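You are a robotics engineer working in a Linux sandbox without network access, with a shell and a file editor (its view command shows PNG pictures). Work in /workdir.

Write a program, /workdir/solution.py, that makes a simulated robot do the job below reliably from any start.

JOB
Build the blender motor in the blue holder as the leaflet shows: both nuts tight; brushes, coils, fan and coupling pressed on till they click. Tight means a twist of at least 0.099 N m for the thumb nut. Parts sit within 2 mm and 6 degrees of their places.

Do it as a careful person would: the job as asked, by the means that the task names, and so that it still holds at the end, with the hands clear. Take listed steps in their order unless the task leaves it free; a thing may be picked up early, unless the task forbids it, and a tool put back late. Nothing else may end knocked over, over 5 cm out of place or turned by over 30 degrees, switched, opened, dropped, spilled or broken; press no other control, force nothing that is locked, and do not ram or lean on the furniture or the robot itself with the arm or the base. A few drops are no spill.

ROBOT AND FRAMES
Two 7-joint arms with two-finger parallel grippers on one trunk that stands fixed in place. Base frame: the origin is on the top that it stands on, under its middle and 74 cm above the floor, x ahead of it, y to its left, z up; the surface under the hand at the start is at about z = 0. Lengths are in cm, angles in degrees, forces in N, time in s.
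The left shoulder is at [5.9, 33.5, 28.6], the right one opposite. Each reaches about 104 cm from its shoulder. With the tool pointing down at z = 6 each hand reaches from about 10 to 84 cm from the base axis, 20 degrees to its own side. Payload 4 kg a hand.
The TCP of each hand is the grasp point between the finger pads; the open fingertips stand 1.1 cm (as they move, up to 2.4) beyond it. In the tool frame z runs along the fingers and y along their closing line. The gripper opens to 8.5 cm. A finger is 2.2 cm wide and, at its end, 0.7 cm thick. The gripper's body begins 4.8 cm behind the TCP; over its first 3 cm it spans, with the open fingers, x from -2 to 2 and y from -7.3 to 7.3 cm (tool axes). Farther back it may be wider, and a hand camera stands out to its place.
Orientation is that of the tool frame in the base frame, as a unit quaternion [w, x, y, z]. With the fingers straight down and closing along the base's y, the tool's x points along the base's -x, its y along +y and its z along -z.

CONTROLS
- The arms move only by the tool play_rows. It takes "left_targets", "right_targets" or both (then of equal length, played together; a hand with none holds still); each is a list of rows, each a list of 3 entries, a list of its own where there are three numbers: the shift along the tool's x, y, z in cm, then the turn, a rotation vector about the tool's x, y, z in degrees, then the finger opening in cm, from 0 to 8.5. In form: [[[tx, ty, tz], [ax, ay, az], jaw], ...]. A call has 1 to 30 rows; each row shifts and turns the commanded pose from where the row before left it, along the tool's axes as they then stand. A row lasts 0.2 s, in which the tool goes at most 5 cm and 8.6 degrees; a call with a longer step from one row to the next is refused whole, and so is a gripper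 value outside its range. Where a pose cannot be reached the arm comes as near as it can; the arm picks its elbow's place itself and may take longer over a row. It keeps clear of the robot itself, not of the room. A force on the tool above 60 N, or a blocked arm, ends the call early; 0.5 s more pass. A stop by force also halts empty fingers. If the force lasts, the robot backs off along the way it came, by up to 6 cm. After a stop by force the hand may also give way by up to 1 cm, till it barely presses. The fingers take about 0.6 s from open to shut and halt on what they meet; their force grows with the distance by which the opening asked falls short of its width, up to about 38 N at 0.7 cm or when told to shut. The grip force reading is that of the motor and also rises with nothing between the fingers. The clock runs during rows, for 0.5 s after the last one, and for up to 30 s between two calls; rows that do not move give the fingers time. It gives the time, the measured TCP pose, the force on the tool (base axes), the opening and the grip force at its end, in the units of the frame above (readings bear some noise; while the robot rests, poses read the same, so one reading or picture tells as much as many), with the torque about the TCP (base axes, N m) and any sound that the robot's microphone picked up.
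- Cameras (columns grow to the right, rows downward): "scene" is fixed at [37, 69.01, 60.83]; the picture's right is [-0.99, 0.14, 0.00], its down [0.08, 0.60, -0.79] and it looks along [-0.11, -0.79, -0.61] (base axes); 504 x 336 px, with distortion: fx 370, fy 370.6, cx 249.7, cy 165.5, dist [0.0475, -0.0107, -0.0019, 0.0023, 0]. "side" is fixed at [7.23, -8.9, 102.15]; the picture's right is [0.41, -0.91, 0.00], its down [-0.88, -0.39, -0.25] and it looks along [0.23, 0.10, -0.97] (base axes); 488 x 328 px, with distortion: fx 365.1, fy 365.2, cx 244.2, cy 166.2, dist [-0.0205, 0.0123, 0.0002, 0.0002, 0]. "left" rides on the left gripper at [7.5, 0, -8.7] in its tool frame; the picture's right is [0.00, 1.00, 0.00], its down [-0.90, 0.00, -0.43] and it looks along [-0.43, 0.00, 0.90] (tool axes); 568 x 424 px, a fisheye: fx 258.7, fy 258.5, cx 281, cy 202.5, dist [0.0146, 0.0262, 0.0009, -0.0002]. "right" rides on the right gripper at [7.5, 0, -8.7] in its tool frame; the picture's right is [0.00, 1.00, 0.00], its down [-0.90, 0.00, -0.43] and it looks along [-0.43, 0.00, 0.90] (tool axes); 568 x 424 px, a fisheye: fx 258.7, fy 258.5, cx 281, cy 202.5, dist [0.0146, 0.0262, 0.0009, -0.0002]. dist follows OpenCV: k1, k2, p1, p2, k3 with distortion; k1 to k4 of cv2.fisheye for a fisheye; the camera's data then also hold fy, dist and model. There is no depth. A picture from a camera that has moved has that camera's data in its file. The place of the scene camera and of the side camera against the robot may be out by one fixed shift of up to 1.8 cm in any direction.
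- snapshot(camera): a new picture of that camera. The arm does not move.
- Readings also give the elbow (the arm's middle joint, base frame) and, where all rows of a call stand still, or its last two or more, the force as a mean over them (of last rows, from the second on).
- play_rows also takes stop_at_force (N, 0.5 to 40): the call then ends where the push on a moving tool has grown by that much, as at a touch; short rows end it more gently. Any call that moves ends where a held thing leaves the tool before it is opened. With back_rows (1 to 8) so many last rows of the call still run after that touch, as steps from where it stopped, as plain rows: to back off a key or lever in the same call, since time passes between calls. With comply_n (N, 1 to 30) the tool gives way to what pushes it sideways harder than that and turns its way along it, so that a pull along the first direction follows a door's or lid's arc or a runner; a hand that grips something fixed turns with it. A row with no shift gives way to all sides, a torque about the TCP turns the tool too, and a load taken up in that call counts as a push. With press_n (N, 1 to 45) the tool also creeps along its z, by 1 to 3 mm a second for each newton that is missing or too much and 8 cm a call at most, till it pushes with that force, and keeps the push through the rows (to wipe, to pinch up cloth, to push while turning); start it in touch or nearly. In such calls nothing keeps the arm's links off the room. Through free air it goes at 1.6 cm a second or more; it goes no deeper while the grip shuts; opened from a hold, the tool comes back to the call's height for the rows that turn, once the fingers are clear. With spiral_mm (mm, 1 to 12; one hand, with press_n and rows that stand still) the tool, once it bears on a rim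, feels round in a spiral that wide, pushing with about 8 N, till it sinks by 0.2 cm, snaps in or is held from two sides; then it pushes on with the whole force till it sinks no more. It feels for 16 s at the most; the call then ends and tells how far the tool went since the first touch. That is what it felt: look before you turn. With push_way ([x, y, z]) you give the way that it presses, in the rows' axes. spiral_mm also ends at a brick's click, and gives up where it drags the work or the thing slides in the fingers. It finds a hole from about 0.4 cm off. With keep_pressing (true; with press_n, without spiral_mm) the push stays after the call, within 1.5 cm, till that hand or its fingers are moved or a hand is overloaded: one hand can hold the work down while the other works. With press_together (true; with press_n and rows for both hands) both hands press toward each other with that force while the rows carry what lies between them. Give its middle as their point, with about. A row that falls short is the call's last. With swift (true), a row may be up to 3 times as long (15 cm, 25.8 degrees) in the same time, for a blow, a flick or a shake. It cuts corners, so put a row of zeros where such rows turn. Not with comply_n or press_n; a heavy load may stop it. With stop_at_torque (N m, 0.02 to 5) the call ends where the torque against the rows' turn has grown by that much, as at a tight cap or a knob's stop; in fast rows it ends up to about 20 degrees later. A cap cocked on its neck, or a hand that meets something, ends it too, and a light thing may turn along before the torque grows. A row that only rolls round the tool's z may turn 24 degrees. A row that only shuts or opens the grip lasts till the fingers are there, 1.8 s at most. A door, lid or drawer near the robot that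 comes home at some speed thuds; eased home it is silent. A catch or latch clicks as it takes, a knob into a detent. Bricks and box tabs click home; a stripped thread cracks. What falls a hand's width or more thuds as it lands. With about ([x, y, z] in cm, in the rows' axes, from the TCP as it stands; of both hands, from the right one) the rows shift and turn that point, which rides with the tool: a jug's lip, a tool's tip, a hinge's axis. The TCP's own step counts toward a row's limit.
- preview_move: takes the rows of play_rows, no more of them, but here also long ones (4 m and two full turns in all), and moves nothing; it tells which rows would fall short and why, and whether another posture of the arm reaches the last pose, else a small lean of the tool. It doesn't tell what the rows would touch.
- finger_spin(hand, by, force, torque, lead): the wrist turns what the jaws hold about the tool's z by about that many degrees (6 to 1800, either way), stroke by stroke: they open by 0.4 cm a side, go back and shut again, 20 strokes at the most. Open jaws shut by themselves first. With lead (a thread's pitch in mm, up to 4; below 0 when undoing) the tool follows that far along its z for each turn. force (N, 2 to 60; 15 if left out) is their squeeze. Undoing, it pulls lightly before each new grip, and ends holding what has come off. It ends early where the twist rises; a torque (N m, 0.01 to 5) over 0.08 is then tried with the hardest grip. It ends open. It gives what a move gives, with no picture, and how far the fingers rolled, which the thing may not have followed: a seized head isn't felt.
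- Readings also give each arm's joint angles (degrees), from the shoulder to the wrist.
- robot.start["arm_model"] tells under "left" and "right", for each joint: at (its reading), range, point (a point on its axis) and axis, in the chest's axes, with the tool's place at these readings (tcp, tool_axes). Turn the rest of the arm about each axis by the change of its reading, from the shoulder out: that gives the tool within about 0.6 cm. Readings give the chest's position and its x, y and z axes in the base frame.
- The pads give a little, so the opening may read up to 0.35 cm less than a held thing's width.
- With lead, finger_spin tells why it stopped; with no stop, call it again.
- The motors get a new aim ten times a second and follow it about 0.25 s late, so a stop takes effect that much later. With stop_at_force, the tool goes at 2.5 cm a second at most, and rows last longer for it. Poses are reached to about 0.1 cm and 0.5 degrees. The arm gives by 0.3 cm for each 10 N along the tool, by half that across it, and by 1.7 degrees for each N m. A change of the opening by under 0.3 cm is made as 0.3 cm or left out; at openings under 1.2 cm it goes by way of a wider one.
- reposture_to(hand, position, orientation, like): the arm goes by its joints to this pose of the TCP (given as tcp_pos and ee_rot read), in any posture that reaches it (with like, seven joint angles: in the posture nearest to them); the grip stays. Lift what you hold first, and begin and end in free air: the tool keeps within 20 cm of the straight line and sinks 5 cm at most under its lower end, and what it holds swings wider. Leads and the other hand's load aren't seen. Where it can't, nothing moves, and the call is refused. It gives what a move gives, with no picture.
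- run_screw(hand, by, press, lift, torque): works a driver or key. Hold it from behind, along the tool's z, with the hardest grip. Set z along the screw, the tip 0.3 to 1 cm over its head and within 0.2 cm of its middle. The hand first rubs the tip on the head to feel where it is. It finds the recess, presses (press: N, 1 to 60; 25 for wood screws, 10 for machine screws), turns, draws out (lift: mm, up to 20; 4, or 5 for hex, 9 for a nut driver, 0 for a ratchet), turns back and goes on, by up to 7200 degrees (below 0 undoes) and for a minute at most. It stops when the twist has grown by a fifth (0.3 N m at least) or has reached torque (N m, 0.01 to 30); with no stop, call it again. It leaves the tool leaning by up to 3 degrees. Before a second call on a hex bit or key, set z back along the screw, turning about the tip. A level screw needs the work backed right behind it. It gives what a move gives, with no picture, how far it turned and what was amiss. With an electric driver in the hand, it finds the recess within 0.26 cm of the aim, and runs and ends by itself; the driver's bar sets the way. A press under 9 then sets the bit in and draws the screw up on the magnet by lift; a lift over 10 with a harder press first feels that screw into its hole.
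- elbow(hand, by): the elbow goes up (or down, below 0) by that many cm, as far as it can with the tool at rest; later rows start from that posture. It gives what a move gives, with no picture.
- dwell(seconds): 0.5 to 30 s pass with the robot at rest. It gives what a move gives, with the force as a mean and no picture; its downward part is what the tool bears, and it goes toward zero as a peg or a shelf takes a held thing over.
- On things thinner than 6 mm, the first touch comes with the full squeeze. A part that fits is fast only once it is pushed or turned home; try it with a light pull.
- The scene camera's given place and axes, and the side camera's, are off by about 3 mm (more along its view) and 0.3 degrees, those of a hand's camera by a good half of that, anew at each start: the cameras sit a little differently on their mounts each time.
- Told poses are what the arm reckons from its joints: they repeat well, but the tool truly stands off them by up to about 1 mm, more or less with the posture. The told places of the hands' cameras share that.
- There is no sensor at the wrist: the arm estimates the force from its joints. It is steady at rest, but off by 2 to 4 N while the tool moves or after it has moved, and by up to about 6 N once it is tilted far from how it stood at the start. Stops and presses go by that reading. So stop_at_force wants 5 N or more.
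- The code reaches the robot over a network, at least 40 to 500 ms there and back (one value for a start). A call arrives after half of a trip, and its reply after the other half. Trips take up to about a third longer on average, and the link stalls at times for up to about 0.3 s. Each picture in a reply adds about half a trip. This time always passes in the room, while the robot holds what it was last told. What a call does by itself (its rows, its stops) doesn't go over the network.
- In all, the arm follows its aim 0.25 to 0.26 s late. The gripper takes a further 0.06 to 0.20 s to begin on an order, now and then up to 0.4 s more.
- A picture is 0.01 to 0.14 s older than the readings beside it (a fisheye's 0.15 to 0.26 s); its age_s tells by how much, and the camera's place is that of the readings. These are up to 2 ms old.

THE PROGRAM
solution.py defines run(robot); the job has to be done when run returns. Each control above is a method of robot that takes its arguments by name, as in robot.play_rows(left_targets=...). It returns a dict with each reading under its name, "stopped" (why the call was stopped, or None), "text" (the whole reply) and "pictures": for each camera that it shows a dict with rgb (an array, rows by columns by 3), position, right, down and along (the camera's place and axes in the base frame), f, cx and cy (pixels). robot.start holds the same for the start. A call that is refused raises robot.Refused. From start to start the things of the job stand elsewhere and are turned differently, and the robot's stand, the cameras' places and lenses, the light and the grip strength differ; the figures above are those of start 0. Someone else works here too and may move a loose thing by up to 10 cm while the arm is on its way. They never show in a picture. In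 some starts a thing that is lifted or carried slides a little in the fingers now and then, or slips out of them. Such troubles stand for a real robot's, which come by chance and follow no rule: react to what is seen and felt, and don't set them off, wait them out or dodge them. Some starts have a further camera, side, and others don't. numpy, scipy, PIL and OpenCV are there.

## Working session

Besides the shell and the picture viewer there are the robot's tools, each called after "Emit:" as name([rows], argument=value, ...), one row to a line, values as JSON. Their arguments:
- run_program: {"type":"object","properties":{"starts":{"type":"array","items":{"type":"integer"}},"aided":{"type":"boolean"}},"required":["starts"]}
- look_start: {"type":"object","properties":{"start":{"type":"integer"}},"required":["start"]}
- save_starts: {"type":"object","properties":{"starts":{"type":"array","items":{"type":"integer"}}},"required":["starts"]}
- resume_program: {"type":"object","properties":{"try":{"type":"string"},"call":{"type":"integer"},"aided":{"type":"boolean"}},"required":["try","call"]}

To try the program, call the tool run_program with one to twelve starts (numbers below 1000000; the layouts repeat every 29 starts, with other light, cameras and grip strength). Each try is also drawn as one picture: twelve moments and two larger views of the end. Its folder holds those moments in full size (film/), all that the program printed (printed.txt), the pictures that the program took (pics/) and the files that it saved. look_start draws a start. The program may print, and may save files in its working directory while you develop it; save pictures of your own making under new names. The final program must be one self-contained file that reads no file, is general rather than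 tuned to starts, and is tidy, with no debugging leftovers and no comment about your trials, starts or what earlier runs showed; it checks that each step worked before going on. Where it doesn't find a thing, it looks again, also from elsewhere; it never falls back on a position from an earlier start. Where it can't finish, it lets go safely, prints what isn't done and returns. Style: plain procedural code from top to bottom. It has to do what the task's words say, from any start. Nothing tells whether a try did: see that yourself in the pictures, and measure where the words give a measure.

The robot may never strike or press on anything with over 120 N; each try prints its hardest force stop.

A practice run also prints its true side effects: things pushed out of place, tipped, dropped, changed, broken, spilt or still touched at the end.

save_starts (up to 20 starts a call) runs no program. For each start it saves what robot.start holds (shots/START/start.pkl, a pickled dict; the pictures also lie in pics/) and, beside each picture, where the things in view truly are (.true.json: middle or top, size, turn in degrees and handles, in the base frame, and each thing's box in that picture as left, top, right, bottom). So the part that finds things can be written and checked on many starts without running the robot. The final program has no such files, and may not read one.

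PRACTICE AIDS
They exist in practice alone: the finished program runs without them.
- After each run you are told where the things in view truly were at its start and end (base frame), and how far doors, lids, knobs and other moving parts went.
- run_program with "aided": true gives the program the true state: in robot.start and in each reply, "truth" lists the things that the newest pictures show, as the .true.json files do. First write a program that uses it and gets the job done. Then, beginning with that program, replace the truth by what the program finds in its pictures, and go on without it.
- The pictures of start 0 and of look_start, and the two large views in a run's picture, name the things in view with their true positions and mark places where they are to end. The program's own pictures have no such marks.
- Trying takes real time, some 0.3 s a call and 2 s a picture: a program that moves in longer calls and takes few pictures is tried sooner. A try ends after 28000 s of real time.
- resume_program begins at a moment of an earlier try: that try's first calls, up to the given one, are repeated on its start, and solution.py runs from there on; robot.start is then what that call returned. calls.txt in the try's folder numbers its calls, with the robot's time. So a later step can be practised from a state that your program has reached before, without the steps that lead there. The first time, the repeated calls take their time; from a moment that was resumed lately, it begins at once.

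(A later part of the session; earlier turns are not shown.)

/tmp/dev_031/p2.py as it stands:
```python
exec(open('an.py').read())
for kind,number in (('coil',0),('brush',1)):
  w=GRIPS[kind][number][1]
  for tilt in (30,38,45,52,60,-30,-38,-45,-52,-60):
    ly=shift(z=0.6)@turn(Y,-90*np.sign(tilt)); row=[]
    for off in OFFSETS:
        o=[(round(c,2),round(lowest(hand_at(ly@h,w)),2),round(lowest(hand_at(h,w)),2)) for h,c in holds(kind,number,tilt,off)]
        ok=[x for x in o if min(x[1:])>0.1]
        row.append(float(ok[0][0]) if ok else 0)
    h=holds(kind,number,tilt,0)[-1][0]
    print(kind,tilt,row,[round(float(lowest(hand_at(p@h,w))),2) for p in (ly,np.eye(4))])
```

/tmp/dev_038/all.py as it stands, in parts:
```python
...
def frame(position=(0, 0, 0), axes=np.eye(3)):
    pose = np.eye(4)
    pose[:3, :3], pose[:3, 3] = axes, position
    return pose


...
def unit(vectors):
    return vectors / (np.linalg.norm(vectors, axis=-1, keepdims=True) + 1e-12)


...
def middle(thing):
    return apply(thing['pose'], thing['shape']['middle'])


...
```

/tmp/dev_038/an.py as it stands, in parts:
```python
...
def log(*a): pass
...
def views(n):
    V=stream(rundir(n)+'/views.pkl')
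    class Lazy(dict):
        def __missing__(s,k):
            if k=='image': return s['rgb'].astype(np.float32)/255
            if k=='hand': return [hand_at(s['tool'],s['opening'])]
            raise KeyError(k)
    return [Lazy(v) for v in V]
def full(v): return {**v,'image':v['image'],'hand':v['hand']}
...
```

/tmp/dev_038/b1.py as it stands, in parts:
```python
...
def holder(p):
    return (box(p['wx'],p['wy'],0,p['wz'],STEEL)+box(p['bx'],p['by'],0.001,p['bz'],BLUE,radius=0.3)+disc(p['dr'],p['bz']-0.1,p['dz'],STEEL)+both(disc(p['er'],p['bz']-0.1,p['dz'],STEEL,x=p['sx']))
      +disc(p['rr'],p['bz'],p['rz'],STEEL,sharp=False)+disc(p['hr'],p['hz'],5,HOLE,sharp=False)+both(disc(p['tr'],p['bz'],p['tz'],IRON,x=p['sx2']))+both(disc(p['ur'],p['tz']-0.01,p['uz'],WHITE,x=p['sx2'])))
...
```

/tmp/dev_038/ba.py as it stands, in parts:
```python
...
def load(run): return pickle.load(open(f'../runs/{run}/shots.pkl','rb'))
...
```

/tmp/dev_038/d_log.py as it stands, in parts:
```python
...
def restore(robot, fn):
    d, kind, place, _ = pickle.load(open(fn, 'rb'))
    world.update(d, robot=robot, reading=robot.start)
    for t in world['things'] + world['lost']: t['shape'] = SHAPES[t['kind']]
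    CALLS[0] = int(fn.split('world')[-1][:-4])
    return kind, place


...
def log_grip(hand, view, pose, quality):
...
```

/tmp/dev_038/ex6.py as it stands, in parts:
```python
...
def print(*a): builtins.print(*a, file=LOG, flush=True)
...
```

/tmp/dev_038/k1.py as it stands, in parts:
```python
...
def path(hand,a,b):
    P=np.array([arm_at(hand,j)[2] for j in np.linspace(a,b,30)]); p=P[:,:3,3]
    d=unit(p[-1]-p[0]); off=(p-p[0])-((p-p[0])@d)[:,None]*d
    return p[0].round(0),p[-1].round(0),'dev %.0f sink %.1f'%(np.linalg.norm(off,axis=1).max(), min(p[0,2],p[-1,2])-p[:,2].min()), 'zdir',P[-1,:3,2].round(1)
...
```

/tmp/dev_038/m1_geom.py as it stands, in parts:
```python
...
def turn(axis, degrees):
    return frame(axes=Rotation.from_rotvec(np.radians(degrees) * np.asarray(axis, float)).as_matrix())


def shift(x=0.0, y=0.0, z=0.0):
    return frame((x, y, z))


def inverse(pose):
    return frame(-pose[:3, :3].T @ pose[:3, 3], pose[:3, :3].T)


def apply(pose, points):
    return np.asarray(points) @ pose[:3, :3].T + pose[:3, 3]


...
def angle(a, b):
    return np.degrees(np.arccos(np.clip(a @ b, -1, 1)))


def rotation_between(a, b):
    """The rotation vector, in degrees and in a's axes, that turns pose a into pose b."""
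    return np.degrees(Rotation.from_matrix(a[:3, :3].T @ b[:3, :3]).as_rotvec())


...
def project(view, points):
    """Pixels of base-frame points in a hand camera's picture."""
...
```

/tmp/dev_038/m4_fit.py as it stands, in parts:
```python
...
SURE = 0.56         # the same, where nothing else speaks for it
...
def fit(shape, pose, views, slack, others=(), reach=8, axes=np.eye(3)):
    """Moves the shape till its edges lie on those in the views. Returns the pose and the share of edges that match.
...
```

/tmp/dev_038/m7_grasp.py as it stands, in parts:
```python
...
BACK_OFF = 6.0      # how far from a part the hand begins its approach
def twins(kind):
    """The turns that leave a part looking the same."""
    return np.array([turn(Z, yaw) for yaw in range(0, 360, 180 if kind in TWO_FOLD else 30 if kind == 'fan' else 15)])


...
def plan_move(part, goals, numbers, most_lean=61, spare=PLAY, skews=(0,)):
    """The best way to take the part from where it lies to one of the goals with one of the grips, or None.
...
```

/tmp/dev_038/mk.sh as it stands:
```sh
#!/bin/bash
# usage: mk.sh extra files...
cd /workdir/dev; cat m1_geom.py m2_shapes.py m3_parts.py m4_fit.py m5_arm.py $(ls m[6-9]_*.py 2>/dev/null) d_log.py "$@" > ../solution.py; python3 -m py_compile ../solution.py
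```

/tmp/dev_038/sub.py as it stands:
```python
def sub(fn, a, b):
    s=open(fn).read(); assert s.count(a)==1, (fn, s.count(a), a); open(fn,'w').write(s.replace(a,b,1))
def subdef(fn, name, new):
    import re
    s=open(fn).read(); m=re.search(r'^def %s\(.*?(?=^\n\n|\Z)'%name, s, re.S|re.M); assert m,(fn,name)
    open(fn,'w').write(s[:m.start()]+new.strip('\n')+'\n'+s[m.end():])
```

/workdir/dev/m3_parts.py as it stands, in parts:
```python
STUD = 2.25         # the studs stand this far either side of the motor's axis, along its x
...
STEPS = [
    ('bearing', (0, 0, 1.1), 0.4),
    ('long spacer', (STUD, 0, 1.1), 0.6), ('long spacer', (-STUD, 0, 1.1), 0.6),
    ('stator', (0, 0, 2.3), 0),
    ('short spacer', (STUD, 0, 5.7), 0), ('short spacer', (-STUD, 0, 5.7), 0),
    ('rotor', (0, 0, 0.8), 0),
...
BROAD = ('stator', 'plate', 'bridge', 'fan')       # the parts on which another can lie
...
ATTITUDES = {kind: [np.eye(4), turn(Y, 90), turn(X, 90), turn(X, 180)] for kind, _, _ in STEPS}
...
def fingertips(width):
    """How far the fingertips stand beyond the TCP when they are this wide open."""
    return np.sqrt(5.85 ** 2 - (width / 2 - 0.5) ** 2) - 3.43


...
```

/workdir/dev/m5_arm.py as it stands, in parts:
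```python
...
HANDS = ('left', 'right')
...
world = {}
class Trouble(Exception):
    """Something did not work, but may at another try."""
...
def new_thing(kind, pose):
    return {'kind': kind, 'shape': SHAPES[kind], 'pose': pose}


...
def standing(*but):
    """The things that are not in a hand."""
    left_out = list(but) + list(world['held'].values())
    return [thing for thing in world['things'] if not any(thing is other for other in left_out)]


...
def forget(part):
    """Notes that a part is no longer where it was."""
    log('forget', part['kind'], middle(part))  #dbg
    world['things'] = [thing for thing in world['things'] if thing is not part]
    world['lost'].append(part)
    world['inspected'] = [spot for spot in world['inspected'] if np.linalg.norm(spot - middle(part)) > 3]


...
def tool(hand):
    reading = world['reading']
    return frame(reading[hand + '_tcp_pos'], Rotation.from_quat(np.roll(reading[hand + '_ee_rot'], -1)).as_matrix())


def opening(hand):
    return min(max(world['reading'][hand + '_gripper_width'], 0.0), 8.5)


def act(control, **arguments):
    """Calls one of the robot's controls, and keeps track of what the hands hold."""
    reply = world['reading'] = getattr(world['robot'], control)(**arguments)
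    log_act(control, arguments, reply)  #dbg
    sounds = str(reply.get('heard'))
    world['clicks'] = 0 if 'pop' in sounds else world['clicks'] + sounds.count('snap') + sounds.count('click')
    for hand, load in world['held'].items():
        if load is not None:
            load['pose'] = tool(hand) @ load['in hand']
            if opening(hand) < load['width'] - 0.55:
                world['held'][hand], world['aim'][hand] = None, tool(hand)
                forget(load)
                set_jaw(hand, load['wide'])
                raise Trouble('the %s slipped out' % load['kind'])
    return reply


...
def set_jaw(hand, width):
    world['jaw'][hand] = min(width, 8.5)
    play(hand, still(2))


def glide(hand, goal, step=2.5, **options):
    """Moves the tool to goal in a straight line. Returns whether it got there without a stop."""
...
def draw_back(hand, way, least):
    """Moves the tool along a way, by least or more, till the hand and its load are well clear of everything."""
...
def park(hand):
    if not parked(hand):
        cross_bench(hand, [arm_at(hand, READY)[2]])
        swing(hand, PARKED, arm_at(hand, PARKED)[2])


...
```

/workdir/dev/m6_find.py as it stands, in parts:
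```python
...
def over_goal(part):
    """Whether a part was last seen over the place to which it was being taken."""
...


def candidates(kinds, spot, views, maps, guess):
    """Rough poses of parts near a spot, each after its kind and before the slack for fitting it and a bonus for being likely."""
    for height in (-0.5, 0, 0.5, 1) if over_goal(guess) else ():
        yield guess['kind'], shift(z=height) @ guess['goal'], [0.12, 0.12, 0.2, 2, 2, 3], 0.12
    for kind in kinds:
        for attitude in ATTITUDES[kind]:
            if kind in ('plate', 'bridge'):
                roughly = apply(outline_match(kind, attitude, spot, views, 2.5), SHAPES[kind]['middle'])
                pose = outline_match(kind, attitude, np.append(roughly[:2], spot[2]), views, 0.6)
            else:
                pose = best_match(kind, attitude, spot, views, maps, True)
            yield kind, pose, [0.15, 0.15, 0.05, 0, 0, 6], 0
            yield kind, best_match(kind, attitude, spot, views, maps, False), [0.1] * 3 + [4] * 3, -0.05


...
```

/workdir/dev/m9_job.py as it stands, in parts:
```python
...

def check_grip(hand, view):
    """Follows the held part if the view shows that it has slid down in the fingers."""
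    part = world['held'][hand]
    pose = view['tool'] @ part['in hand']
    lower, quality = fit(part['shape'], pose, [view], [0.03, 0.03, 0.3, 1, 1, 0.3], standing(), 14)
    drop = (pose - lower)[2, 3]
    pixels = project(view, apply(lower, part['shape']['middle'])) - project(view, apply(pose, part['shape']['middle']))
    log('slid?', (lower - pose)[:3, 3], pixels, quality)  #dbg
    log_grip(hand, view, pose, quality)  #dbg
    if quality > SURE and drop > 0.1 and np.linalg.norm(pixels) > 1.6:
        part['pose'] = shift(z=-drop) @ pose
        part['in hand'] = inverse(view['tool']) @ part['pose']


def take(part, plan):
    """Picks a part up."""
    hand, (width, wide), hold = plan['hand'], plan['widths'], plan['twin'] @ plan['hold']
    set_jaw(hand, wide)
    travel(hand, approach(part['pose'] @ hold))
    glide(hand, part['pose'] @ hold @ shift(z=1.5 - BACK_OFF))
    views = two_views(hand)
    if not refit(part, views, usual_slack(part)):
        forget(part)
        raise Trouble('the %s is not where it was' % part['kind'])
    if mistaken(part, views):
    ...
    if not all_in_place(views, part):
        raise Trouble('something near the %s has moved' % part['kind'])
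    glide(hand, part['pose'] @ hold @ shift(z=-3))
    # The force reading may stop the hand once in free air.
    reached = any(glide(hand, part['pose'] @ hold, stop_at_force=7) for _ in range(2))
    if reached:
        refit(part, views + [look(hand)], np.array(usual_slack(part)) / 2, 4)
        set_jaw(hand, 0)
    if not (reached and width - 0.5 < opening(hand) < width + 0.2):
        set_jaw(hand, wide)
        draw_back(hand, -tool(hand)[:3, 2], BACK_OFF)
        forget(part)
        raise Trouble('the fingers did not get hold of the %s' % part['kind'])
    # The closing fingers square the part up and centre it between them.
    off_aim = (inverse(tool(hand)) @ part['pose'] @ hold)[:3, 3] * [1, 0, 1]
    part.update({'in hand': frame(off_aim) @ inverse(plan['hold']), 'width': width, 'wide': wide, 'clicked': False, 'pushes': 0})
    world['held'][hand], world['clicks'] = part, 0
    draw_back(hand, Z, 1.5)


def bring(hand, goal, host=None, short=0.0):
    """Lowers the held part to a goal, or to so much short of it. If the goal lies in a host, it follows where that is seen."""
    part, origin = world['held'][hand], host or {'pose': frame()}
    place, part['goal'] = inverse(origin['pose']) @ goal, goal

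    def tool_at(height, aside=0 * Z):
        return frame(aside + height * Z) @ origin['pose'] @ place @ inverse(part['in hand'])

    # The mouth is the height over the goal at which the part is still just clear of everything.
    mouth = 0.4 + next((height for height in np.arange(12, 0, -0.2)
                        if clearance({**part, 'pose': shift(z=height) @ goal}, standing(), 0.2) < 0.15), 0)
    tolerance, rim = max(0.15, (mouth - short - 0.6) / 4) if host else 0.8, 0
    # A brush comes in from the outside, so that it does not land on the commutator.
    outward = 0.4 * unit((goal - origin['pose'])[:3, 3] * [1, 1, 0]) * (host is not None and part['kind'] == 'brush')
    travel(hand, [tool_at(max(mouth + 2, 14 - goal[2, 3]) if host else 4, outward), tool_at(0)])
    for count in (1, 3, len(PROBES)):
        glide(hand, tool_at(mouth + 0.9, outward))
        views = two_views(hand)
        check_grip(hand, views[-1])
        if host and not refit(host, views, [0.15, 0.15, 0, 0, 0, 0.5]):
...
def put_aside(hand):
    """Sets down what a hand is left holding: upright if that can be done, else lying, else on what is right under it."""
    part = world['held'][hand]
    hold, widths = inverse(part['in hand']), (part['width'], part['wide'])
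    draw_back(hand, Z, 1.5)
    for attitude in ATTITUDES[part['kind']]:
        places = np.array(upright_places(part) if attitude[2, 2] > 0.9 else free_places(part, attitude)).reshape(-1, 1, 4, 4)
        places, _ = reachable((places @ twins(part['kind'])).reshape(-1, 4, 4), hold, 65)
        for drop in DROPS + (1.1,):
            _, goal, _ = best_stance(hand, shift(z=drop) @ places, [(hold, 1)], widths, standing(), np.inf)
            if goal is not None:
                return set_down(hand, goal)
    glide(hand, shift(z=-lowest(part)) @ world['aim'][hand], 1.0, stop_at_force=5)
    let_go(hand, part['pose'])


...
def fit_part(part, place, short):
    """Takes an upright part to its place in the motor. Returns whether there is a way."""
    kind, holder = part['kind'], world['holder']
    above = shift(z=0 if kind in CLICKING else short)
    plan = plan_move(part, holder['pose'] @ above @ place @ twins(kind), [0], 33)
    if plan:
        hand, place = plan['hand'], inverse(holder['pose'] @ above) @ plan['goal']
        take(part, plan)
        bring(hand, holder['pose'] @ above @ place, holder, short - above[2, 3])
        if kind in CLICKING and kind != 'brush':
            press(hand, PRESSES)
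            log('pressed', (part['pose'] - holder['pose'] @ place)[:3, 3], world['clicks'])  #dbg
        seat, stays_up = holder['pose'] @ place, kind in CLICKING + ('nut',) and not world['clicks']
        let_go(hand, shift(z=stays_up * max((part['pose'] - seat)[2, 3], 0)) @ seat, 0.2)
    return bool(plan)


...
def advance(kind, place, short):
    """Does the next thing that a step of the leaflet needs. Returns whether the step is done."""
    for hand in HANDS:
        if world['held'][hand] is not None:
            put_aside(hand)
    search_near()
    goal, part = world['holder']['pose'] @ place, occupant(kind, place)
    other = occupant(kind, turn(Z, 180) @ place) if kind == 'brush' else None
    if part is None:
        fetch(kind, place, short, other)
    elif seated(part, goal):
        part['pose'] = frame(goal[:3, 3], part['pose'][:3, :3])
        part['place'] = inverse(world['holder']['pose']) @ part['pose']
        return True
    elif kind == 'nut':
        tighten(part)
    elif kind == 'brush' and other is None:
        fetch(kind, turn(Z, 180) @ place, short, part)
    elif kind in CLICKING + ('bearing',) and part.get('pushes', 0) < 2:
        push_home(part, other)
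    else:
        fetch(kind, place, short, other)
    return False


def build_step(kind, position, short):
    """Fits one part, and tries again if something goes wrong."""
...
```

```bash
cd /workdir/dev; cat > /tmp/ed.py <<'EOF'
from sub import *
subdef('m9_job.py','check_grip','''
def check_grip(hand, view):
    """Follows the held part if the view shows that it has slid down in the fingers or, being broad, has turned between them."""
    part = world['held'][hand]
    shape, pose, grip = part['shape'], part['pose'], view['tool'] @ shift(z=fingertips(part['width']) - 0.5)
    lower, quality = fit(shape, pose, [view], [0.03, 0.03, 0.3, 1, 1, 0.3], standing(), 14)
    drop = (pose - lower)[2, 3]
    pixels = project(view, apply(lower, shape['middle'])) - project(view, middle(part))
    log('slid?', (lower - pose)[:3, 3], pixels, quality)  #dbg
    log_grip(hand, view, pose, quality)  #dbg
    if quality > SURE and drop > 0.1 and np.linalg.norm(pixels) > 1.6:
        part['pose'] = shift(z=-drop) @ pose
    if part['kind'] in BROAD:
        trials = [fit(shape, grip @ turn(Y, tilt) @ inverse(grip) @ pose, [view], [0.25, 0.03, 0.25, 0.3, 4, 0.3], standing(), 12,
                      grip[:3, :3]) for tilt in range(-36, 37, 12)]
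        turned, match = max(trials, key=lambda trial: trial[1])
        leaning = np.linalg.norm(turned[:3, 2] - pose[:3, 2]) * 2 * shape['half'][2] > 0.14
        if match > max(SURE, quality + (0 if leaning else 0.1)):
            part['pose'] = turned
            log('turned', part['kind'], (turned - pose)[:3, 3], rotation_between(pose, turned), quality, match)  #dbg
    part['in hand'] = inverse(view['tool']) @ part['pose']
    if angle(part['pose'][:3, 2], pose[:3, 2]) > 8:
        raise Trouble('the %s has turned in the fingers' % part['kind'])
''')
EOF
PYTHONPATH=.:$PYTHONPATH python3 /tmp/ed.py; cat an.py | head -60; head -20 p2.py; cat m1_geom.py | sed -n 1,97p | grep -A4 "^def angle\|^def turn\|^def unit"
```

```text
import os,sys
_d='/workdir/dev/'
exec(''.join(open(f).read() for f in sorted(__import__('glob').glob(_d+'m[0-9]*_*.py')))+open(_d+'dbg.py').read())
def log(*a): pass
def stream(fn):
    out=[]
    with open(fn,'rb') as f:
        while True:
            try: out.append(pickle.load(f))
            except EOFError: return out
def rundir(n): return f'/workdir/runs/{n}' if os.path.isdir(f'/workdir/runs/{n}') else sorted(glob.glob(f'/workdir/runs/{n}*'))[-1]
def views(n):
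    V=stream(rundir(n)+'/views.pkl')
    class Lazy(dict):
        def __missing__(s,k):
            if k=='image': return s['rgb'].astype(np.float32)/255
            if k=='hand': return [hand_at(s['tool'],s['opening'])]
            raise KeyError(k)
    return [Lazy(v) for v in V]
def full(v): return {**v,'image':v['image'],'hand':v['hand']}
def fits(n): return stream(rundir(n)+'/fits.pkl')
def survey(n):
    V=[full(v) for v in views(n)]; T,M=pickle.load(open(rundir(n)+'/truth.pkl','rb'))
    for v in V: v['pose']=v['tool']@M[v['side']]
    return V
NAMES={'wound stator':'stator','wound rotor':'rotor','brush plate':'plate','bridge bracket':'bridge','shaft bearing':'bearing','long spacer':'long spacer','short spacer':'short spacer','thumb nut':'nut','carbon brush':'brush','choke coil':'coil'}
def truth(start):
    out=[]
    for f in sorted(glob.glob(f'/workdir/shots/{start%29}/pics/*.true.json')):
        d=json.load(open(f)); d=d if isinstance(d,list) else d['things']
        for t in d:
            if t['name'] in NAMES and not any(t['name']==u['name'] and t['centre']==u['centre'] for u in out): out.append(t)
    return out
def true_things(start):
    T=truth(start); tp=lambda t: shift(t['centre'][0],t['centre'][1],t['foot_top_z'][0])@turn(Z,t['yaw'])
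    out=[new_thing(NAMES[t['name']],tp(t)) for t in T if NAMES[t['name']] not in('brush','coil')]
    g=lambda k:[t['pose'] for t in out if t['kind']==k]
    WT=g('stator')[0]@shift(5,4.75,-0.4); L=g('long spacer'); BT=max(L,key=lambda p:p[:3,3]@L[0][:3,1])@shift(z=-0.4)
    return out+[new_thing('white tray',WT),new_thing('blue tray',BT),new_thing('stand',g('rotor')[0]@shift(z=-0.7)),new_thing('fan',WT@shift(5,4.75,0.4)),new_thing('coupling',BT@shift(6.45,6.15,0.4))]
MN='HOLE DARK BRASS COPPER RED ORANGE BROWN IRON STEEL WHITE CREAM BLUE SKY MAT'.split()

def inspections(n):
    V=views(n); S=stream(rundir(n)+'/inspect.pkl')
    class Seq:
        def __len__(s): return len(S)
        def __getitem__(s,k):
            kinds,spot,ids,things=S[k]
            vs=[full(V[i]) for i in ids]; T=[new_thing(k,p) for k,p in things]
            for v in vs: v['unblocked']=unblocked(v,[t for t in T if t['kind']=='leaflet'])
            return kinds,spot,vs,T
    return Seq()
exec(open('an.py').read())
import time
def log(*a): pass
def load(fn):
    d,kind,place,_=pickle.load(open(fn,'rb')); world.update(d); world['inspected']=[]; world['failed']=[]
    for t in world['things']+world['lost']: t['shape']=SHAPES[t['kind']]
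def first_world(n): return sorted(glob.glob(rundir(n)+'/world*.pkl'),key=lambda f:int(f.split('world')[-1][:-4]))[0]
if __name__=='__main__':
  load(first_world(sys.argv[1])); spot=np.array(eval(sys.argv[2]),float); rnd=np.random.default_rng(1)
  for kind in sys.argv[3].split(',') if len(sys.argv)>3 else GRIPS:
    world['things']=[t for t in world['things'] if t['kind']!=kind]
    for n,att in enumerate(ATTITUDES[kind]):
      for rep in range(int(sys.argv[4]) if len(sys.argv)>4 else 1):
        if n==2 and kind not in TWO_FOLD or n==3 and kind in EITHER_WAY_UP or n==0 and kind not in ('plate','bridge','fan','rotor'): continue
        p=new_thing(kind,att); p['pose']=at_rest(kind,shift(*spot)@turn(Z,rnd.uniform(0,360))@laid_down(kind,att),standing())
        world['things'].append(p); t0=time.time(); print(kind,att[2,:3].round(1),end=': ')
        for k in range(4):
            plan=plan_regrip(p)
            if not plan: print('NONE',end=' '); break
            p['pose']=plan['goal']; drop=lowest(p); p['pose']=shift(z=-drop*(kind!='rotor' or p['pose'][2,2]<0.9))@p['pose']
def turn(axis, degrees):
    return frame(axes=Rotation.from_rotvec(np.radians(degrees) * np.asarray(axis, float)).as_matrix())


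def shift(x=0.0, y=0.0, z=0.0):
--
def unit(vectors):
    return vectors / (np.linalg.norm(vectors, axis=-1, keepdims=True) + 1e-12)


def wrap(degrees, period=360):
--
def angle(a, b):
    return np.degrees(np.arccos(np.clip(a @ b, -1, 1)))


def rotation_between(a, b):
```

```bash
cd /workdir/dev; cat > t12.py <<'EOF'
exec(open('p2.py').read().split("if __name__")[0])
import re
def log_grip(*a): pass
out=[]
def log(*a):
    if a[0]=='turned': out.append(a[2:])
n=0
for d in sorted(sum((glob.glob('/workdir/runs/%s*'%a) for a in sys.argv[1:]),[])):
    if not os.path.exists(d+'/views.pkl') or not os.path.exists(d+'/log.txt'): continue
    V=None
    for l in open(d+'/log.txt'):
        m=re.match(r'grip (stator|plate|bridge|fan) (\d+) moved .*?(?:true \[(.*?)\] (\S+))?$',l.strip())
        if not m: continue
        V=V or views(d.split('/')[-1]); v=full(V[int(m[2])])
        T=[new_thing(k,p) for k,p in v['things']]; part=[t for t in T if t['kind']==m[1]][0]
        world.update(things=T,held={'left':part,'right':None}); part['width']=v['opening']; part['in hand']=inverse(v['tool'])@part['pose']
        old=part['pose']; out.clear(); r=''; n+=1
        try: check_grip('left',v)
        except Trouble: r='TROUBLE'
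        if out or (m[4] and 4<float(m[4])<176 and abs(angle(old[:3,2],Z)-float(m[4]))>4):
            print(d[-12:],m[1],m[2],'old tilt %.0f new %.0f true'%(angle(old[:3,2],Z),angle(part['pose'][:3,2],Z)),m[4],'moved',((middle(part)-apply(old,part['shape']['middle']))@v['tool'][:3,:3]).round(2),'true',m[3],np.round(out[0][2:],2) if out else 'kept',r,flush=True)
print(n)
EOF
(python3 t12.py 040 > /tmp/a.txt 2>&1 &) ; timeout 560 python3 t12.py 039 037 034 > /tmp/b.txt 2>&1; cat /tmp/a.txt /tmp/b.txt | cut -c1-170
```

```text
040_start355 bridge 152 old tilt 0 new 3 true 3 moved [-0.26 -0.   -0.56] true -0.23 -0.   -0.56 [0.32 0.73] 
040_start355 bridge 154 old tilt 0 new 3 true 3 moved [-0.24 -0.   -0.57] true -0.28 -0.04 -0.5  [0.33 0.74] 
040_start355 bridge 156 old tilt 0 new 3 true 3 moved [-0.25 -0.   -0.56] true -0.19  0.01 -0.54 [0.31 0.73] 
040_start357 plate 108 old tilt 0 new 36 true 36 moved [-0.06 -0.01 -0.22] true -0.02 -0.01 -0.2  [0.34 0.69] TROUBLE
040_start357 plate 110 old tilt 0 new 13 true 13 moved [-0.09 -0.   -0.36] true -0.08  0.   -0.63 [0.38 0.66] TROUBLE
040_start357 plate 112 old tilt 0 new 33 true 33 moved [-0.32  0.   -0.6 ] true -0.21 -0.05 -0.66 [0.3  0.57] TROUBLE
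040_start362 plate 87 old tilt 0 new 36 true 36 moved [-0.09  0.01 -0.17] true -0.1   0.06 -0.1  [0.21 0.7 ] TROUBLE
040_start367 stator 80 old tilt 0 new 5 true 6 moved [ 0.13 -0.    0.19] true  0.11 -0.05  0.25 [0.63 0.85] 
040_start367 stator 82 old tilt 1 new 6 true 6 moved [ 0.04 -0.   -0.01] true  0.11 -0.06  0.09 [0.86 0.86] 
040_start367 stator 92 old tilt 0 new 3 true 3 moved [ 0.1  -0.   -0.02] true  0.11 -0.08  0.01 [0.81 0.85] 
040_start367 stator 94 old tilt 0 new 3 true 3 moved [ 0.1  -0.   -0.02] true  0.14 -0.04  0.06 [0.81 0.85] 
040_start367 stator 104 old tilt 0 new 4 true 4 moved [-0.13 -0.    0.  ] true -0.15 -0.01  0.13 [0.67 0.84] 
040_start367 stator 106 old tilt 0 new 3 true 4 moved [-0.13 -0.    0.01] true -0.16 -0.05  0.11 [0.72 0.85] 
040_start367 stator 108 old tilt 0 new 4 true 4 moved [-0.13 -0.    0.02] true -0.08 -0.11  0.06 [0.71 0.86] 
040_start367 stator 118 old tilt 0 new 5 true 4 moved [ 0.1 -0.   0.6] true  0.09 -0.05  0.72 [0.81 0.84] 
040_start367 stator 120 old tilt 0 new 5 true 5 moved [ 0.1  -0.   -0.05] true  0.14 -0.1   0.01 [0.79 0.84] 
040_start367 stator 130 old tilt 0 new 3 true 3 moved [-0.09 -0.   -0.08] true -0.04 -0.05  0.03 [0.82 0.85] 
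040_start367 stator 132 old tilt 0 new 3 true 3 moved [-0.1  -0.   -0.08] true -0.07 -0.06  0.   [0.81 0.85] 
040_start367 stator 154 old tilt 0 new 3 true 3 moved [-0.08  0.   -0.04] true -0.04 -0.12  0.   [0.83 0.85] 
040_start367 stator 156 old tilt 0 new 2 true 3 moved [-0.08  0.   -0.03] true -0.06 -0.03  0.08 [0.83 0.85] 
040_start373 stator 72 old tilt 0 new 3 true 3 moved [ 0.   -0.    0.14] true  0.02 -0.05  0.19 [0.72 0.72] 
040_start373 stator 74 old tilt 0 new 3 true 3 moved [-0.02 -0.    0.02] true -0.05 -0.03  0.1  [0.73 0.73] 
040_start373 plate 117 old tilt 0 new 37 true 37 moved [-0.01  0.01 -0.22] true -0.01  0.06 -0.07 [0.29 0.76] TROUBLE
040_start373 plate 119 old tilt 0 new 40 true 40 moved [-0.03  0.01 -0.23] true  0.   -0.01 -0.21 [0.27 0.72] TROUBLE
59
034_start199 stator 80 old tilt 0 new 0 true 0 moved [ 0.1  -0.   -0.21] true  0.05 -0.09 -0.06 [0.56 0.73] 
034_start202 plate 108 old tilt 0 new 0 true 8 moved [0. 0. 0.] true -0.01  0.02  0.1  kept 
034_start206 plate 99 old tilt 0 new 11 true 11 moved [ 0.01 -0.02 -0.08] true  0.02  0.01 -0.02 [0.42 0.58] TROUBLE
037_start230 stator 49 old tilt 0 new 4 true 4 moved [ 0.14 -0.    0.08] true  0.22 -0.05  0.14 [0.77 0.79] 
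037_start230 stator 51 old tilt 0 new 4 true 4 moved [ 0.08 -0.   -0.07] true  0.16 -0.04  0.03 [0.75 0.78] 
037_start230 stator 53 old tilt 0 new 4 true 4 moved [ 0.08 -0.   -0.07] true  0.07 -0.   -0.   [0.79 0.82] 
037_start230 stator 55 old tilt 0 new 3 true 4 moved [ 0.08 -0.   -0.07] true 0.12 0.02 0.01 [0.77 0.81] 
037_start268 bridge 123 old tilt 0 new 2 true 3 moved [-0.25  0.   -0.42] true -0.09  0.06 -0.39 [0.3  0.69] 
039_start323 stator 54 old tilt 0 new 4 true 4 moved [-0.06 -0.01 -0.01] true -0.11  0.01 -0.02 [0.78 0.79] 
039_start323 stator 56 old tilt 0 new 4 true 4 moved [-0.06 -0.01 -0.01] true -0.17  0.03 -0.03 [0.75 0.76] 
039_start323 stator 63 old tilt 0 new 8 true 7 moved [-0.07  0.01 -0.04] true -0.09 -0.02 -0.04 [0.4  0.76] 
039_start323 stator 65 old tilt 0 new 8 true 7 moved [-0.06  0.01 -0.04] true -0.07  0.02 -0.06 [0.4  0.74] 
039_start323 stator 67 old tilt 0 new 7 true 7 moved [-0.07  0.01 -0.04] true -0.08  0.02  0.03 [0.4  0.74] 
039_start323 stator 77 old tilt 0 new 3 true 3 moved [ 0.07 -0.    0.01] true 0.1  0.04 0.04 [0.78 0.8 ] 
039_start323 stator 79 old tilt 0 new 3 true 2 moved [ 0.06 -0.01  0.02] true 0.09 0.03 0.09 [0.81 0.82] 
039_start324 stator 108 old tilt 0 new 3 true 179 moved [-0.02  0.   -0.11] true  0.1   0.02 -0.01 [0.79 0.87] 
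039_start347 stator 77 old tilt 0 new 2 true 2 moved [-0.   -0.01  0.6 ] true 0.03 0.05 0.65 [0.79 0.79] 
189
```

```bash
cd /workdir/dev; cat > /tmp/ws.py <<'EOF'
import re,glob,collections,numpy as np
D=collections.defaultdict(list)
for f in sorted(glob.glob('/workdir/runs/03[0-9]*/log.txt')+glob.glob('/workdir/runs/040*/log.txt')):
    key=None; first=None
    for l in open(f):
        m=re.match(r"plan (\D+) \('\w+', array\(\[\s*\S+\s*,\s*([\d.]+)",l)
        if m: key=(m[1],float(m[2])); first=None
        if l.startswith('=== step'): key=None
        m=re.search(r' play . .* w (\S+) (\S+) ',l)
        if m and key and float(m[2])>25 and float(m[1])>0.2:
            w=float(m[1]); first=first or w
            D[key].append((w,w-first,f.split('/')[-2]))
for k,v in sorted(D.items()):
    w=np.array([x[0] for x in v]); d=np.array([x[1] for x in v])
    print(k,len(v),np.percentile(w,[0,0.5,5,50,100]).round(2),'change',np.percentile(d,[0,0.5,5]).round(2),sorted({x[2] for x in v if x[0]<0.8*k[1]}))
EOF
python3 /tmp/ws.py | cut -c1-200
```

```text
('bearing', 0.0) 1196 [2.11 2.11 2.11 2.2  2.21] change [-0.04 -0.04  0.  ] []
('bearing', 2.1) 396 [2.11 2.11 2.11 2.2  2.21] change [0. 0. 0.] []
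('bridge', 0.0) 599 [5.57 5.57 5.59 5.6  5.62] change [-0.04 -0.04  0.  ] []
('bridge', 1.0) 19 [1.15 1.56 5.2  5.65 5.75] change [0. 0. 0.] []
('bridge', 5.6) 224 [1.69 5.56 5.56 5.6  5.62] change [-0.05 -0.05 -0.05] ['040_start351']
('bridge', 5.76) 45 [5.75 5.75 5.75 5.77 5.81] change [-0.05 -0.05 -0.05] []
('brush', 0.0) 1510 [1.19 1.19 1.19 1.2  1.24] change [-0.04 -0.04  0.  ] []
('brush', 1.0) 1086 [1.66 1.66 1.67 1.68 1.73] change [-0.05 -0.05 -0.04] []
('brush', 1.2) 578 [1.19 1.19 1.19 1.2  1.21] change [0. 0. 0.] []
('brush', 1.58) 102 [1.58 1.58 1.58 1.6  1.61] change [0. 0. 0.] []
('brush', 1.68) 390 [1.67 1.67 1.67 1.68 1.73] change [-0.06 -0.06 -0.05] []
('brush', 2.0) 395 [1.58 1.58 1.58 1.6  1.61] change [0. 0. 0.] ['032_start153', '033_start189', '033_start190', '034_start196', '034_start197', '035_start251']
('coil', 0.0) 3752 [1.15 1.15 1.15 1.16 1.22] change [-0.07 -0.05  0.  ] []
('coil', 1.0) 166 [2.06 2.06 2.06 2.08 2.2 ] change [-0.12 -0.12  0.  ] []
('coil', 1.2) 1818 [0.47 1.15 1.15 1.17 1.21] change [-0.06 -0.06  0.  ] ['039_start321']
('coil', 2.08) 63 [1.64 1.64 1.64 2.08 2.09] change [0. 0. 0.] ['039_start321']
('coupling', 0.0) 658 [1.94 1.94 1.95 1.99 2.02] change [0. 0. 0.] []
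('coupling', 1.83) 3 [1.76 1.76 1.76 1.76 1.76] change [0. 0. 0.] []
('coupling', 2.0) 296 [1.67 1.67 1.73 1.96 2.01] change [-0.29 -0.29 -0.23] []
('fan', 0.0) 908 [4.22 4.22 4.23 4.24 4.25] change [0. 0. 0.] []
('fan', 4.4) 229 [4.23 4.23 4.23 4.24 4.25] change [0. 0. 0.] []
('long spacer', 0.0) 1029 [1.11 1.11 1.12 1.19 1.22] change [-0.05 -0.05 -0.02] []
('long spacer', 1.14) 406 [1.11 1.11 1.12 1.17 1.21] change [-0.06 -0.06 -0.04] []
('nut', 0.0) 1071 [1.27 1.27 1.27 1.36 1.41] change [-0.13 -0.11 -0.04] []
('nut', 1.0) 27 [1.4 1.4 1.4 1.4 1.4] change [0. 0. 0.] []
('nut', 1.32) 421 [1.27 1.27 1.28 1.33 1.41] change [-0.1  -0.1  -0.05] []
('nut', 1.4) 2 [1.4 1.4 1.4 1.4 1.4] change [0. 0. 0.] []
('plate', 0.0) 1301 [5.55 5.55 5.59 5.61 5.7 ] change [-0.07 -0.07 -0.07] []
('plate', 1.0) 18 [5.63 5.63 5.63 5.67 5.71] change [0. 0. 0.] []
('plate', 5.63) 343 [0.8  5.57 5.57 5.6  5.69] change [-4.8  -0.04 -0.02] ['040_start367']
('rotor', 0.0) 602 [0.74 0.74 0.75 0.77 0.82] change [-0.03 -0.03  0.  ] []
('rotor', 0.8) 255 [0.56 0.56 0.56 0.76 0.82] change [-0.21 -0.21 -0.21] ['040_start370']
('short spacer', 0.0) 1227 [1.11 1.11 1.11 1.19 1.22] change [-0.09 -0.08  0.  ] []
('short spacer', 1.12) 376 [1.11 1.11 1.11 1.2  1.21] change [-0.04 -0.04  0.  ] []
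('stator', 0.0) 631 [4.79 4.79 4.79 4.8  4.81] change [0. 0. 0.] []
('stator', 1.0) 18 [5.59 5.59 5.59 5.6  5.6 ] change [0. 0. 0.] []
('stator', 4.7) 431 [4.79 4.79 4.79 4.8  5.47] change [0. 0. 0.] []
('stator', 5.6) 9 [5.61 5.61 5.61 5.61 5.61] change [0. 0. 0.] []
```

```bash
cd /workdir/dev; cat > /tmp/ed.py <<'EOF'
from sub import *
sub('m5_arm.py',"if opening(hand) < load['width'] - 0.55:","if opening(hand) < max(load['width'] - 0.55, 0.75 * load['width']):")
sub('m9_job.py','''def take(part, plan):''','''def jammed(part):
    """Whether a part is the plate, and hangs tilted on the studs."""
    off_axis = np.linalg.norm((middle(part) - middle(world['holder']))[:2])
    return part['kind'] == 'plate' and off_axis < 1.5 and angle(part['pose'][:3, 2], Z) > 5


def take(part, plan):''')
sub('m9_job.py','''    if not (reached and width - 0.5 < opening(hand) < width + 0.2):
        set_jaw(hand, wide)
        draw_back(hand, -tool(hand)[:3, 2], BACK_OFF)
        forget(part)
''','''    if not (reached and width - 0.5 < opening(hand) < width + 0.2):
        part['misses'] = part.get('misses', 0) + (opening(hand) < 0.2)
        set_jaw(hand, wide)
        draw_back(hand, -tool(hand)[:3, 2], BACK_OFF)
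        forget(part)
        if part['misses'] == 2:
            # The fingers keep closing on nothing here, so what was seen is something else.
            world['inspected'].append(middle(world['lost'].pop()))
''')
sub('m9_job.py','''    part.update({'in hand': frame(off_aim) @ inverse(plan['hold']), 'width': width, 'wide': wide, 'clicked': False, 'pushes': 0})
    world['held'][hand], world['clicks'] = part, 0
''','''    part['in hand'] = frame(off_aim) @ inverse(plan['hold'])
    part.update(width=width, wide=wide, clicked=False, pushes=0, misses=0, tries=0)
    world['held'][hand], world['clicks'] = part, 0
    if jammed(part):
        centre, up = frame(middle(part)), part['pose'][:3, 2]
        level = centre @ turn(unit(np.cross(up, Z)), angle(up, Z)) @ inverse(centre)
        glide(hand, shift(z=STUD * np.linalg.norm(up[:2])) @ level @ world['aim'][hand], 0.2)
''')
sub('m9_job.py','''    place, part['goal'] = inverse(origin['pose']) @ goal, goal
''','''    place = inverse(origin['pose']) @ goal
''')
sub('m9_job.py','''    tolerance, rim = max(''','''    part.update(goal=goal, mouth=mouth)
    tolerance, rim = max(''')
sub('m6_find.py',"for height in (-0.5, 0, 0.5, 1) if over_goal(guess) else ():","for height in (-0.5, 0, 0.5, 1, guess['mouth'] - 0.7) if over_goal(guess) else ():")
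sub('m9_job.py','''    """Sets down what a hand is left holding: upright if that can be done, else lying, else on what is right under it."""
    part = world['held'][hand]
    hold, widths = inverse(part['in hand']), (part['width'], part['wide'])
    draw_back(hand, Z, 1.5)
    for attitude in ATTITUDES[part['kind']]:
''','''    """Sets down what a hand is left holding: upright if that can be done, else lying, else on what is right under it."""
    part = world['held'][hand]
    hold, widths = inverse(part['in hand']), (part['width'], part['wide'])
    attitudes = ATTITUDES[part['kind']][part['tries'] // 2:]
    part['tries'] += 1
    draw_back(hand, Z, 1.5)
    for attitude in attitudes:
''')
sub('m9_job.py','''    plan = plan_move(part, holder['pose'] @ above @ place @ twins(kind), [0], 33)
''','''    # A jammed plate is gripped along the line of the studs, so that it cannot turn in the fingers and jam harder.
    plan = plan_move(part, holder['pose'] @ above @ place @ twins(kind), [1 if jammed(part) else 0], 33)
''')
sub('m9_job.py','''    for hand in HANDS:
        with suppress(Trouble):
            if world['held'][hand] is not None:
                put_aside(hand)
        with suppress(Trouble):
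            park(hand)
''','''    for hand in HANDS:
        while world['held'][hand] is not None and world['held'][hand]['tries'] < 12:
            with suppress(Trouble, robot.Refused):
                put_aside(hand)
        with suppress(Trouble, robot.Refused):
            park(hand)
''')
EOF
PYTHONPATH=.:$PYTHONPATH python3 /tmp/ed.py
cat > x_res.py <<'EOF'


def run(robot):
    import glob
    here = np.array(robot.start['left_tcp_pos'] + robot.start['right_tcp_pos'])
    kind, place = restore(robot, RESUME)
    for t in world['things'] + world['lost']:
        if 'goal' in t: t.setdefault('mouth', 4.6)
        t.setdefault('tries', 0)
    steps = [s for s in STEPS]
    while (steps[0][0], steps[0][1]) != (kind, place): steps.pop(0)
    try:
        for step in steps[:COUNT]:
            build_step(*step)
        print('done')
    except Stuck as reason:
        print('stuck', reason)
    for hand in HANDS:
        if world['held'][hand] is not None: put_aside(hand)
EOF
printf "RESUME, COUNT = '/workdir/runs/040_start362/world400.pkl', 1\n" > /tmp/res.py; ./mk.sh /tmp/res.py x_res.py; ls ../runs/040_start373/world* ../runs/040_start357/world* ../runs/040_start349/world* ../runs/040_start370/world* | xargs -n1 basename | tr '\n' ' '; grep -n "=== step plate\|DROP" ../runs/040_start357/log.txt ../runs/040_start373/log.txt | cut -c1-120; grep "=== step\|DROP" ../runs/040_start370/log.txt | tail -9
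```

```text
world101.pkl world139.pkl world165.pkl world186.pkl world203.pkl world213.pkl world249.pkl world273.pkl world293.pkl world312.pkl world374.pkl world400.pkl world487.pkl world508.pkl world540.pkl world573.pkl world606.pkl world641.pkl world116.pkl world153.pkl world189.pkl world222.pkl world241.pkl world251.pkl world260.pkl world330.pkl world363.pkl world383.pkl world431.pkl world448.pkl world492.pkl world500.pkl world589.pkl world93.pkl world132.pkl world158.pkl world181.pkl world198.pkl world235.pkl world272.pkl world309.pkl world325.pkl world410.pkl world507.pkl world538.pkl world546.pkl world554.pkl world563.pkl world572.pkl world92.pkl world116.pkl world142.pkl world179.pkl world204.pkl world280.pkl world301.pkl world331.pkl world395.pkl world434.pkl world470.pkl world497.pkl world512.pkl world522.pkl world559.pkl world575.pkl world643.pkl world85.pkl ../runs/040_start357/log.txt:241:DROP bearing [50.16  5.   14.38]
../runs/040_start357/log.txt:446:DROP stator [50.01  5.07 16.12]
../runs/040_start357/log.txt:701:DROP rotor [49.97  5.05 19.96]
../runs/040_start357/log.txt:795:=== step plate 0 call 431
../runs/040_start357/log.txt:820:DROP plate [63.7   1.5  19.61]
../runs/040_start357/log.txt:825:=== step plate 1 call 448
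../runs/040_start357/log.txt:921:=== step plate 2 call 492
../runs/040_start357/log.txt:945:=== step plate 3 call 500
../runs/040_start357/log.txt:1100:=== step plate 4 call 589
../runs/040_start373/log.txt:380:DROP long spacer [44.89  2.2  12.19]
../runs/040_start373/log.txt:553:DROP stator [73.72  3.08  7.97]
../runs/040_start373/log.txt:890:DROP rotor [49.99  5.03 11.36]
../runs/040_start373/log.txt:933:=== step plate 0 call 512
../runs/040_start373/log.txt:959:=== step plate 1 call 522
../runs/040_start373/log.txt:1045:=== step plate 2 call 559
../runs/040_start373/log.txt:1064:DROP plate [49.87  5.09 18.18]
../runs/040_start373/log.txt:1069:=== step plate 3 call 575
../runs/040_start373/log.txt:1194:=== step plate 4 call 643
=== step short spacer 2 call 410
=== step rotor 0 call 410
DROP rotor [45.07  4.99 11.26]
=== step rotor 1 call 507
=== step rotor 2 call 538
=== step rotor 3 call 546
=== step rotor 4 call 554
=== step rotor 5 call 563
=== step rotor 6 call 572
```

Emit:
resume_program(try="040_start362", call=400, aided=true)

```text
start 362: the program ran to its end; ended at 819 s after 89 calls; force stops 0; side effects: none; picture: runs/041_start362/film.png
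truly, at the start (base frame, cm): wound stator middle [75.6, 15.9, 2.5], turned 174.0 degrees; wound rotor middle [49.4, -8.8, 6.7], turned -173.0 degrees; brush plate middle [65.6, 17.0, 1.3], turned 174.0 degrees; bridge bracket middle [74.6, 6.5, 1.6], turned 174.0 degrees; shaft bearing middle [25.6, 13.2, 0.8], turned -161.0 degrees; long spacer middle [19.5, 11.1, 1.4], turned -161.0 degrees; short spacer middle [13.3, 9.0, 0.9], turned -161.0 degrees; shaft bearing middle [27.6, 7.3, 0.8], turned -161.0 degrees; long spacer middle [21.5, 5.2, 1.4], turned -161.0 degrees; short spacer middle [15.3, 3.1, 0.9], turned -161.0 degrees; thumb nut middle [29.6, 1.4, 1.1], turned -161.0 degrees; carbon brush middle [64.8, 24.9, 0.8], turned 77.0 degrees; choke coil middle [61.0, 9.7, 1.0], turned -74.0 degrees; thumb nut middle [23.4, -0.7, 1.1], turned -161.0 degrees; carbon brush middle [67.8, 9.4, 1.0], turned 107.0 degrees; choke coil middle [47.0, 13.2, 0.6], turned -114.0 degrees
truly, at the end (base frame, cm): wound stator middle [50.0, 5.0, 4.4], turned -180.0 degrees; wound rotor middle [50.0, 5.0, 6.8], turned -168.0 degrees; brush plate middle [50.1, 5.0, 6.9], turned 0.0 degrees; bridge bracket middle [74.5, 6.5, 1.6], turned 174.0 degrees; shaft bearing middle [25.6, 13.2, 0.8], turned -161.0 degrees; long spacer middle [47.8, 5.0, 2.1], turned 169.0 degrees; short spacer middle [47.8, 5.0, 6.2], turned 168.0 degrees; shaft bearing middle [50.0, 5.0, 1.5], turned 150.0 degrees; long spacer middle [52.3, 5.0, 2.1], turned -180.0 degrees; short spacer middle [52.3, 5.0, 6.2], turned 180.0 degrees; thumb nut middle [29.6, 1.4, 1.1], turned -161.0 degrees; carbon brush middle [64.8, 24.9, 0.8], turned 77.0 degrees; choke coil middle [61.0, 9.7, 1.0], turned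 -74.0 degrees; thumb nut middle [23.4, -0.7, 1.1], turned -161.0 degrees; carbon brush middle [67.8, 9.4, 1.0], turned 133.0 degrees; choke coil middle [47.0, 13.2, 0.6], turned -114.0 degrees
Trying again, because the fingers did not get hold of the plate.
done
```

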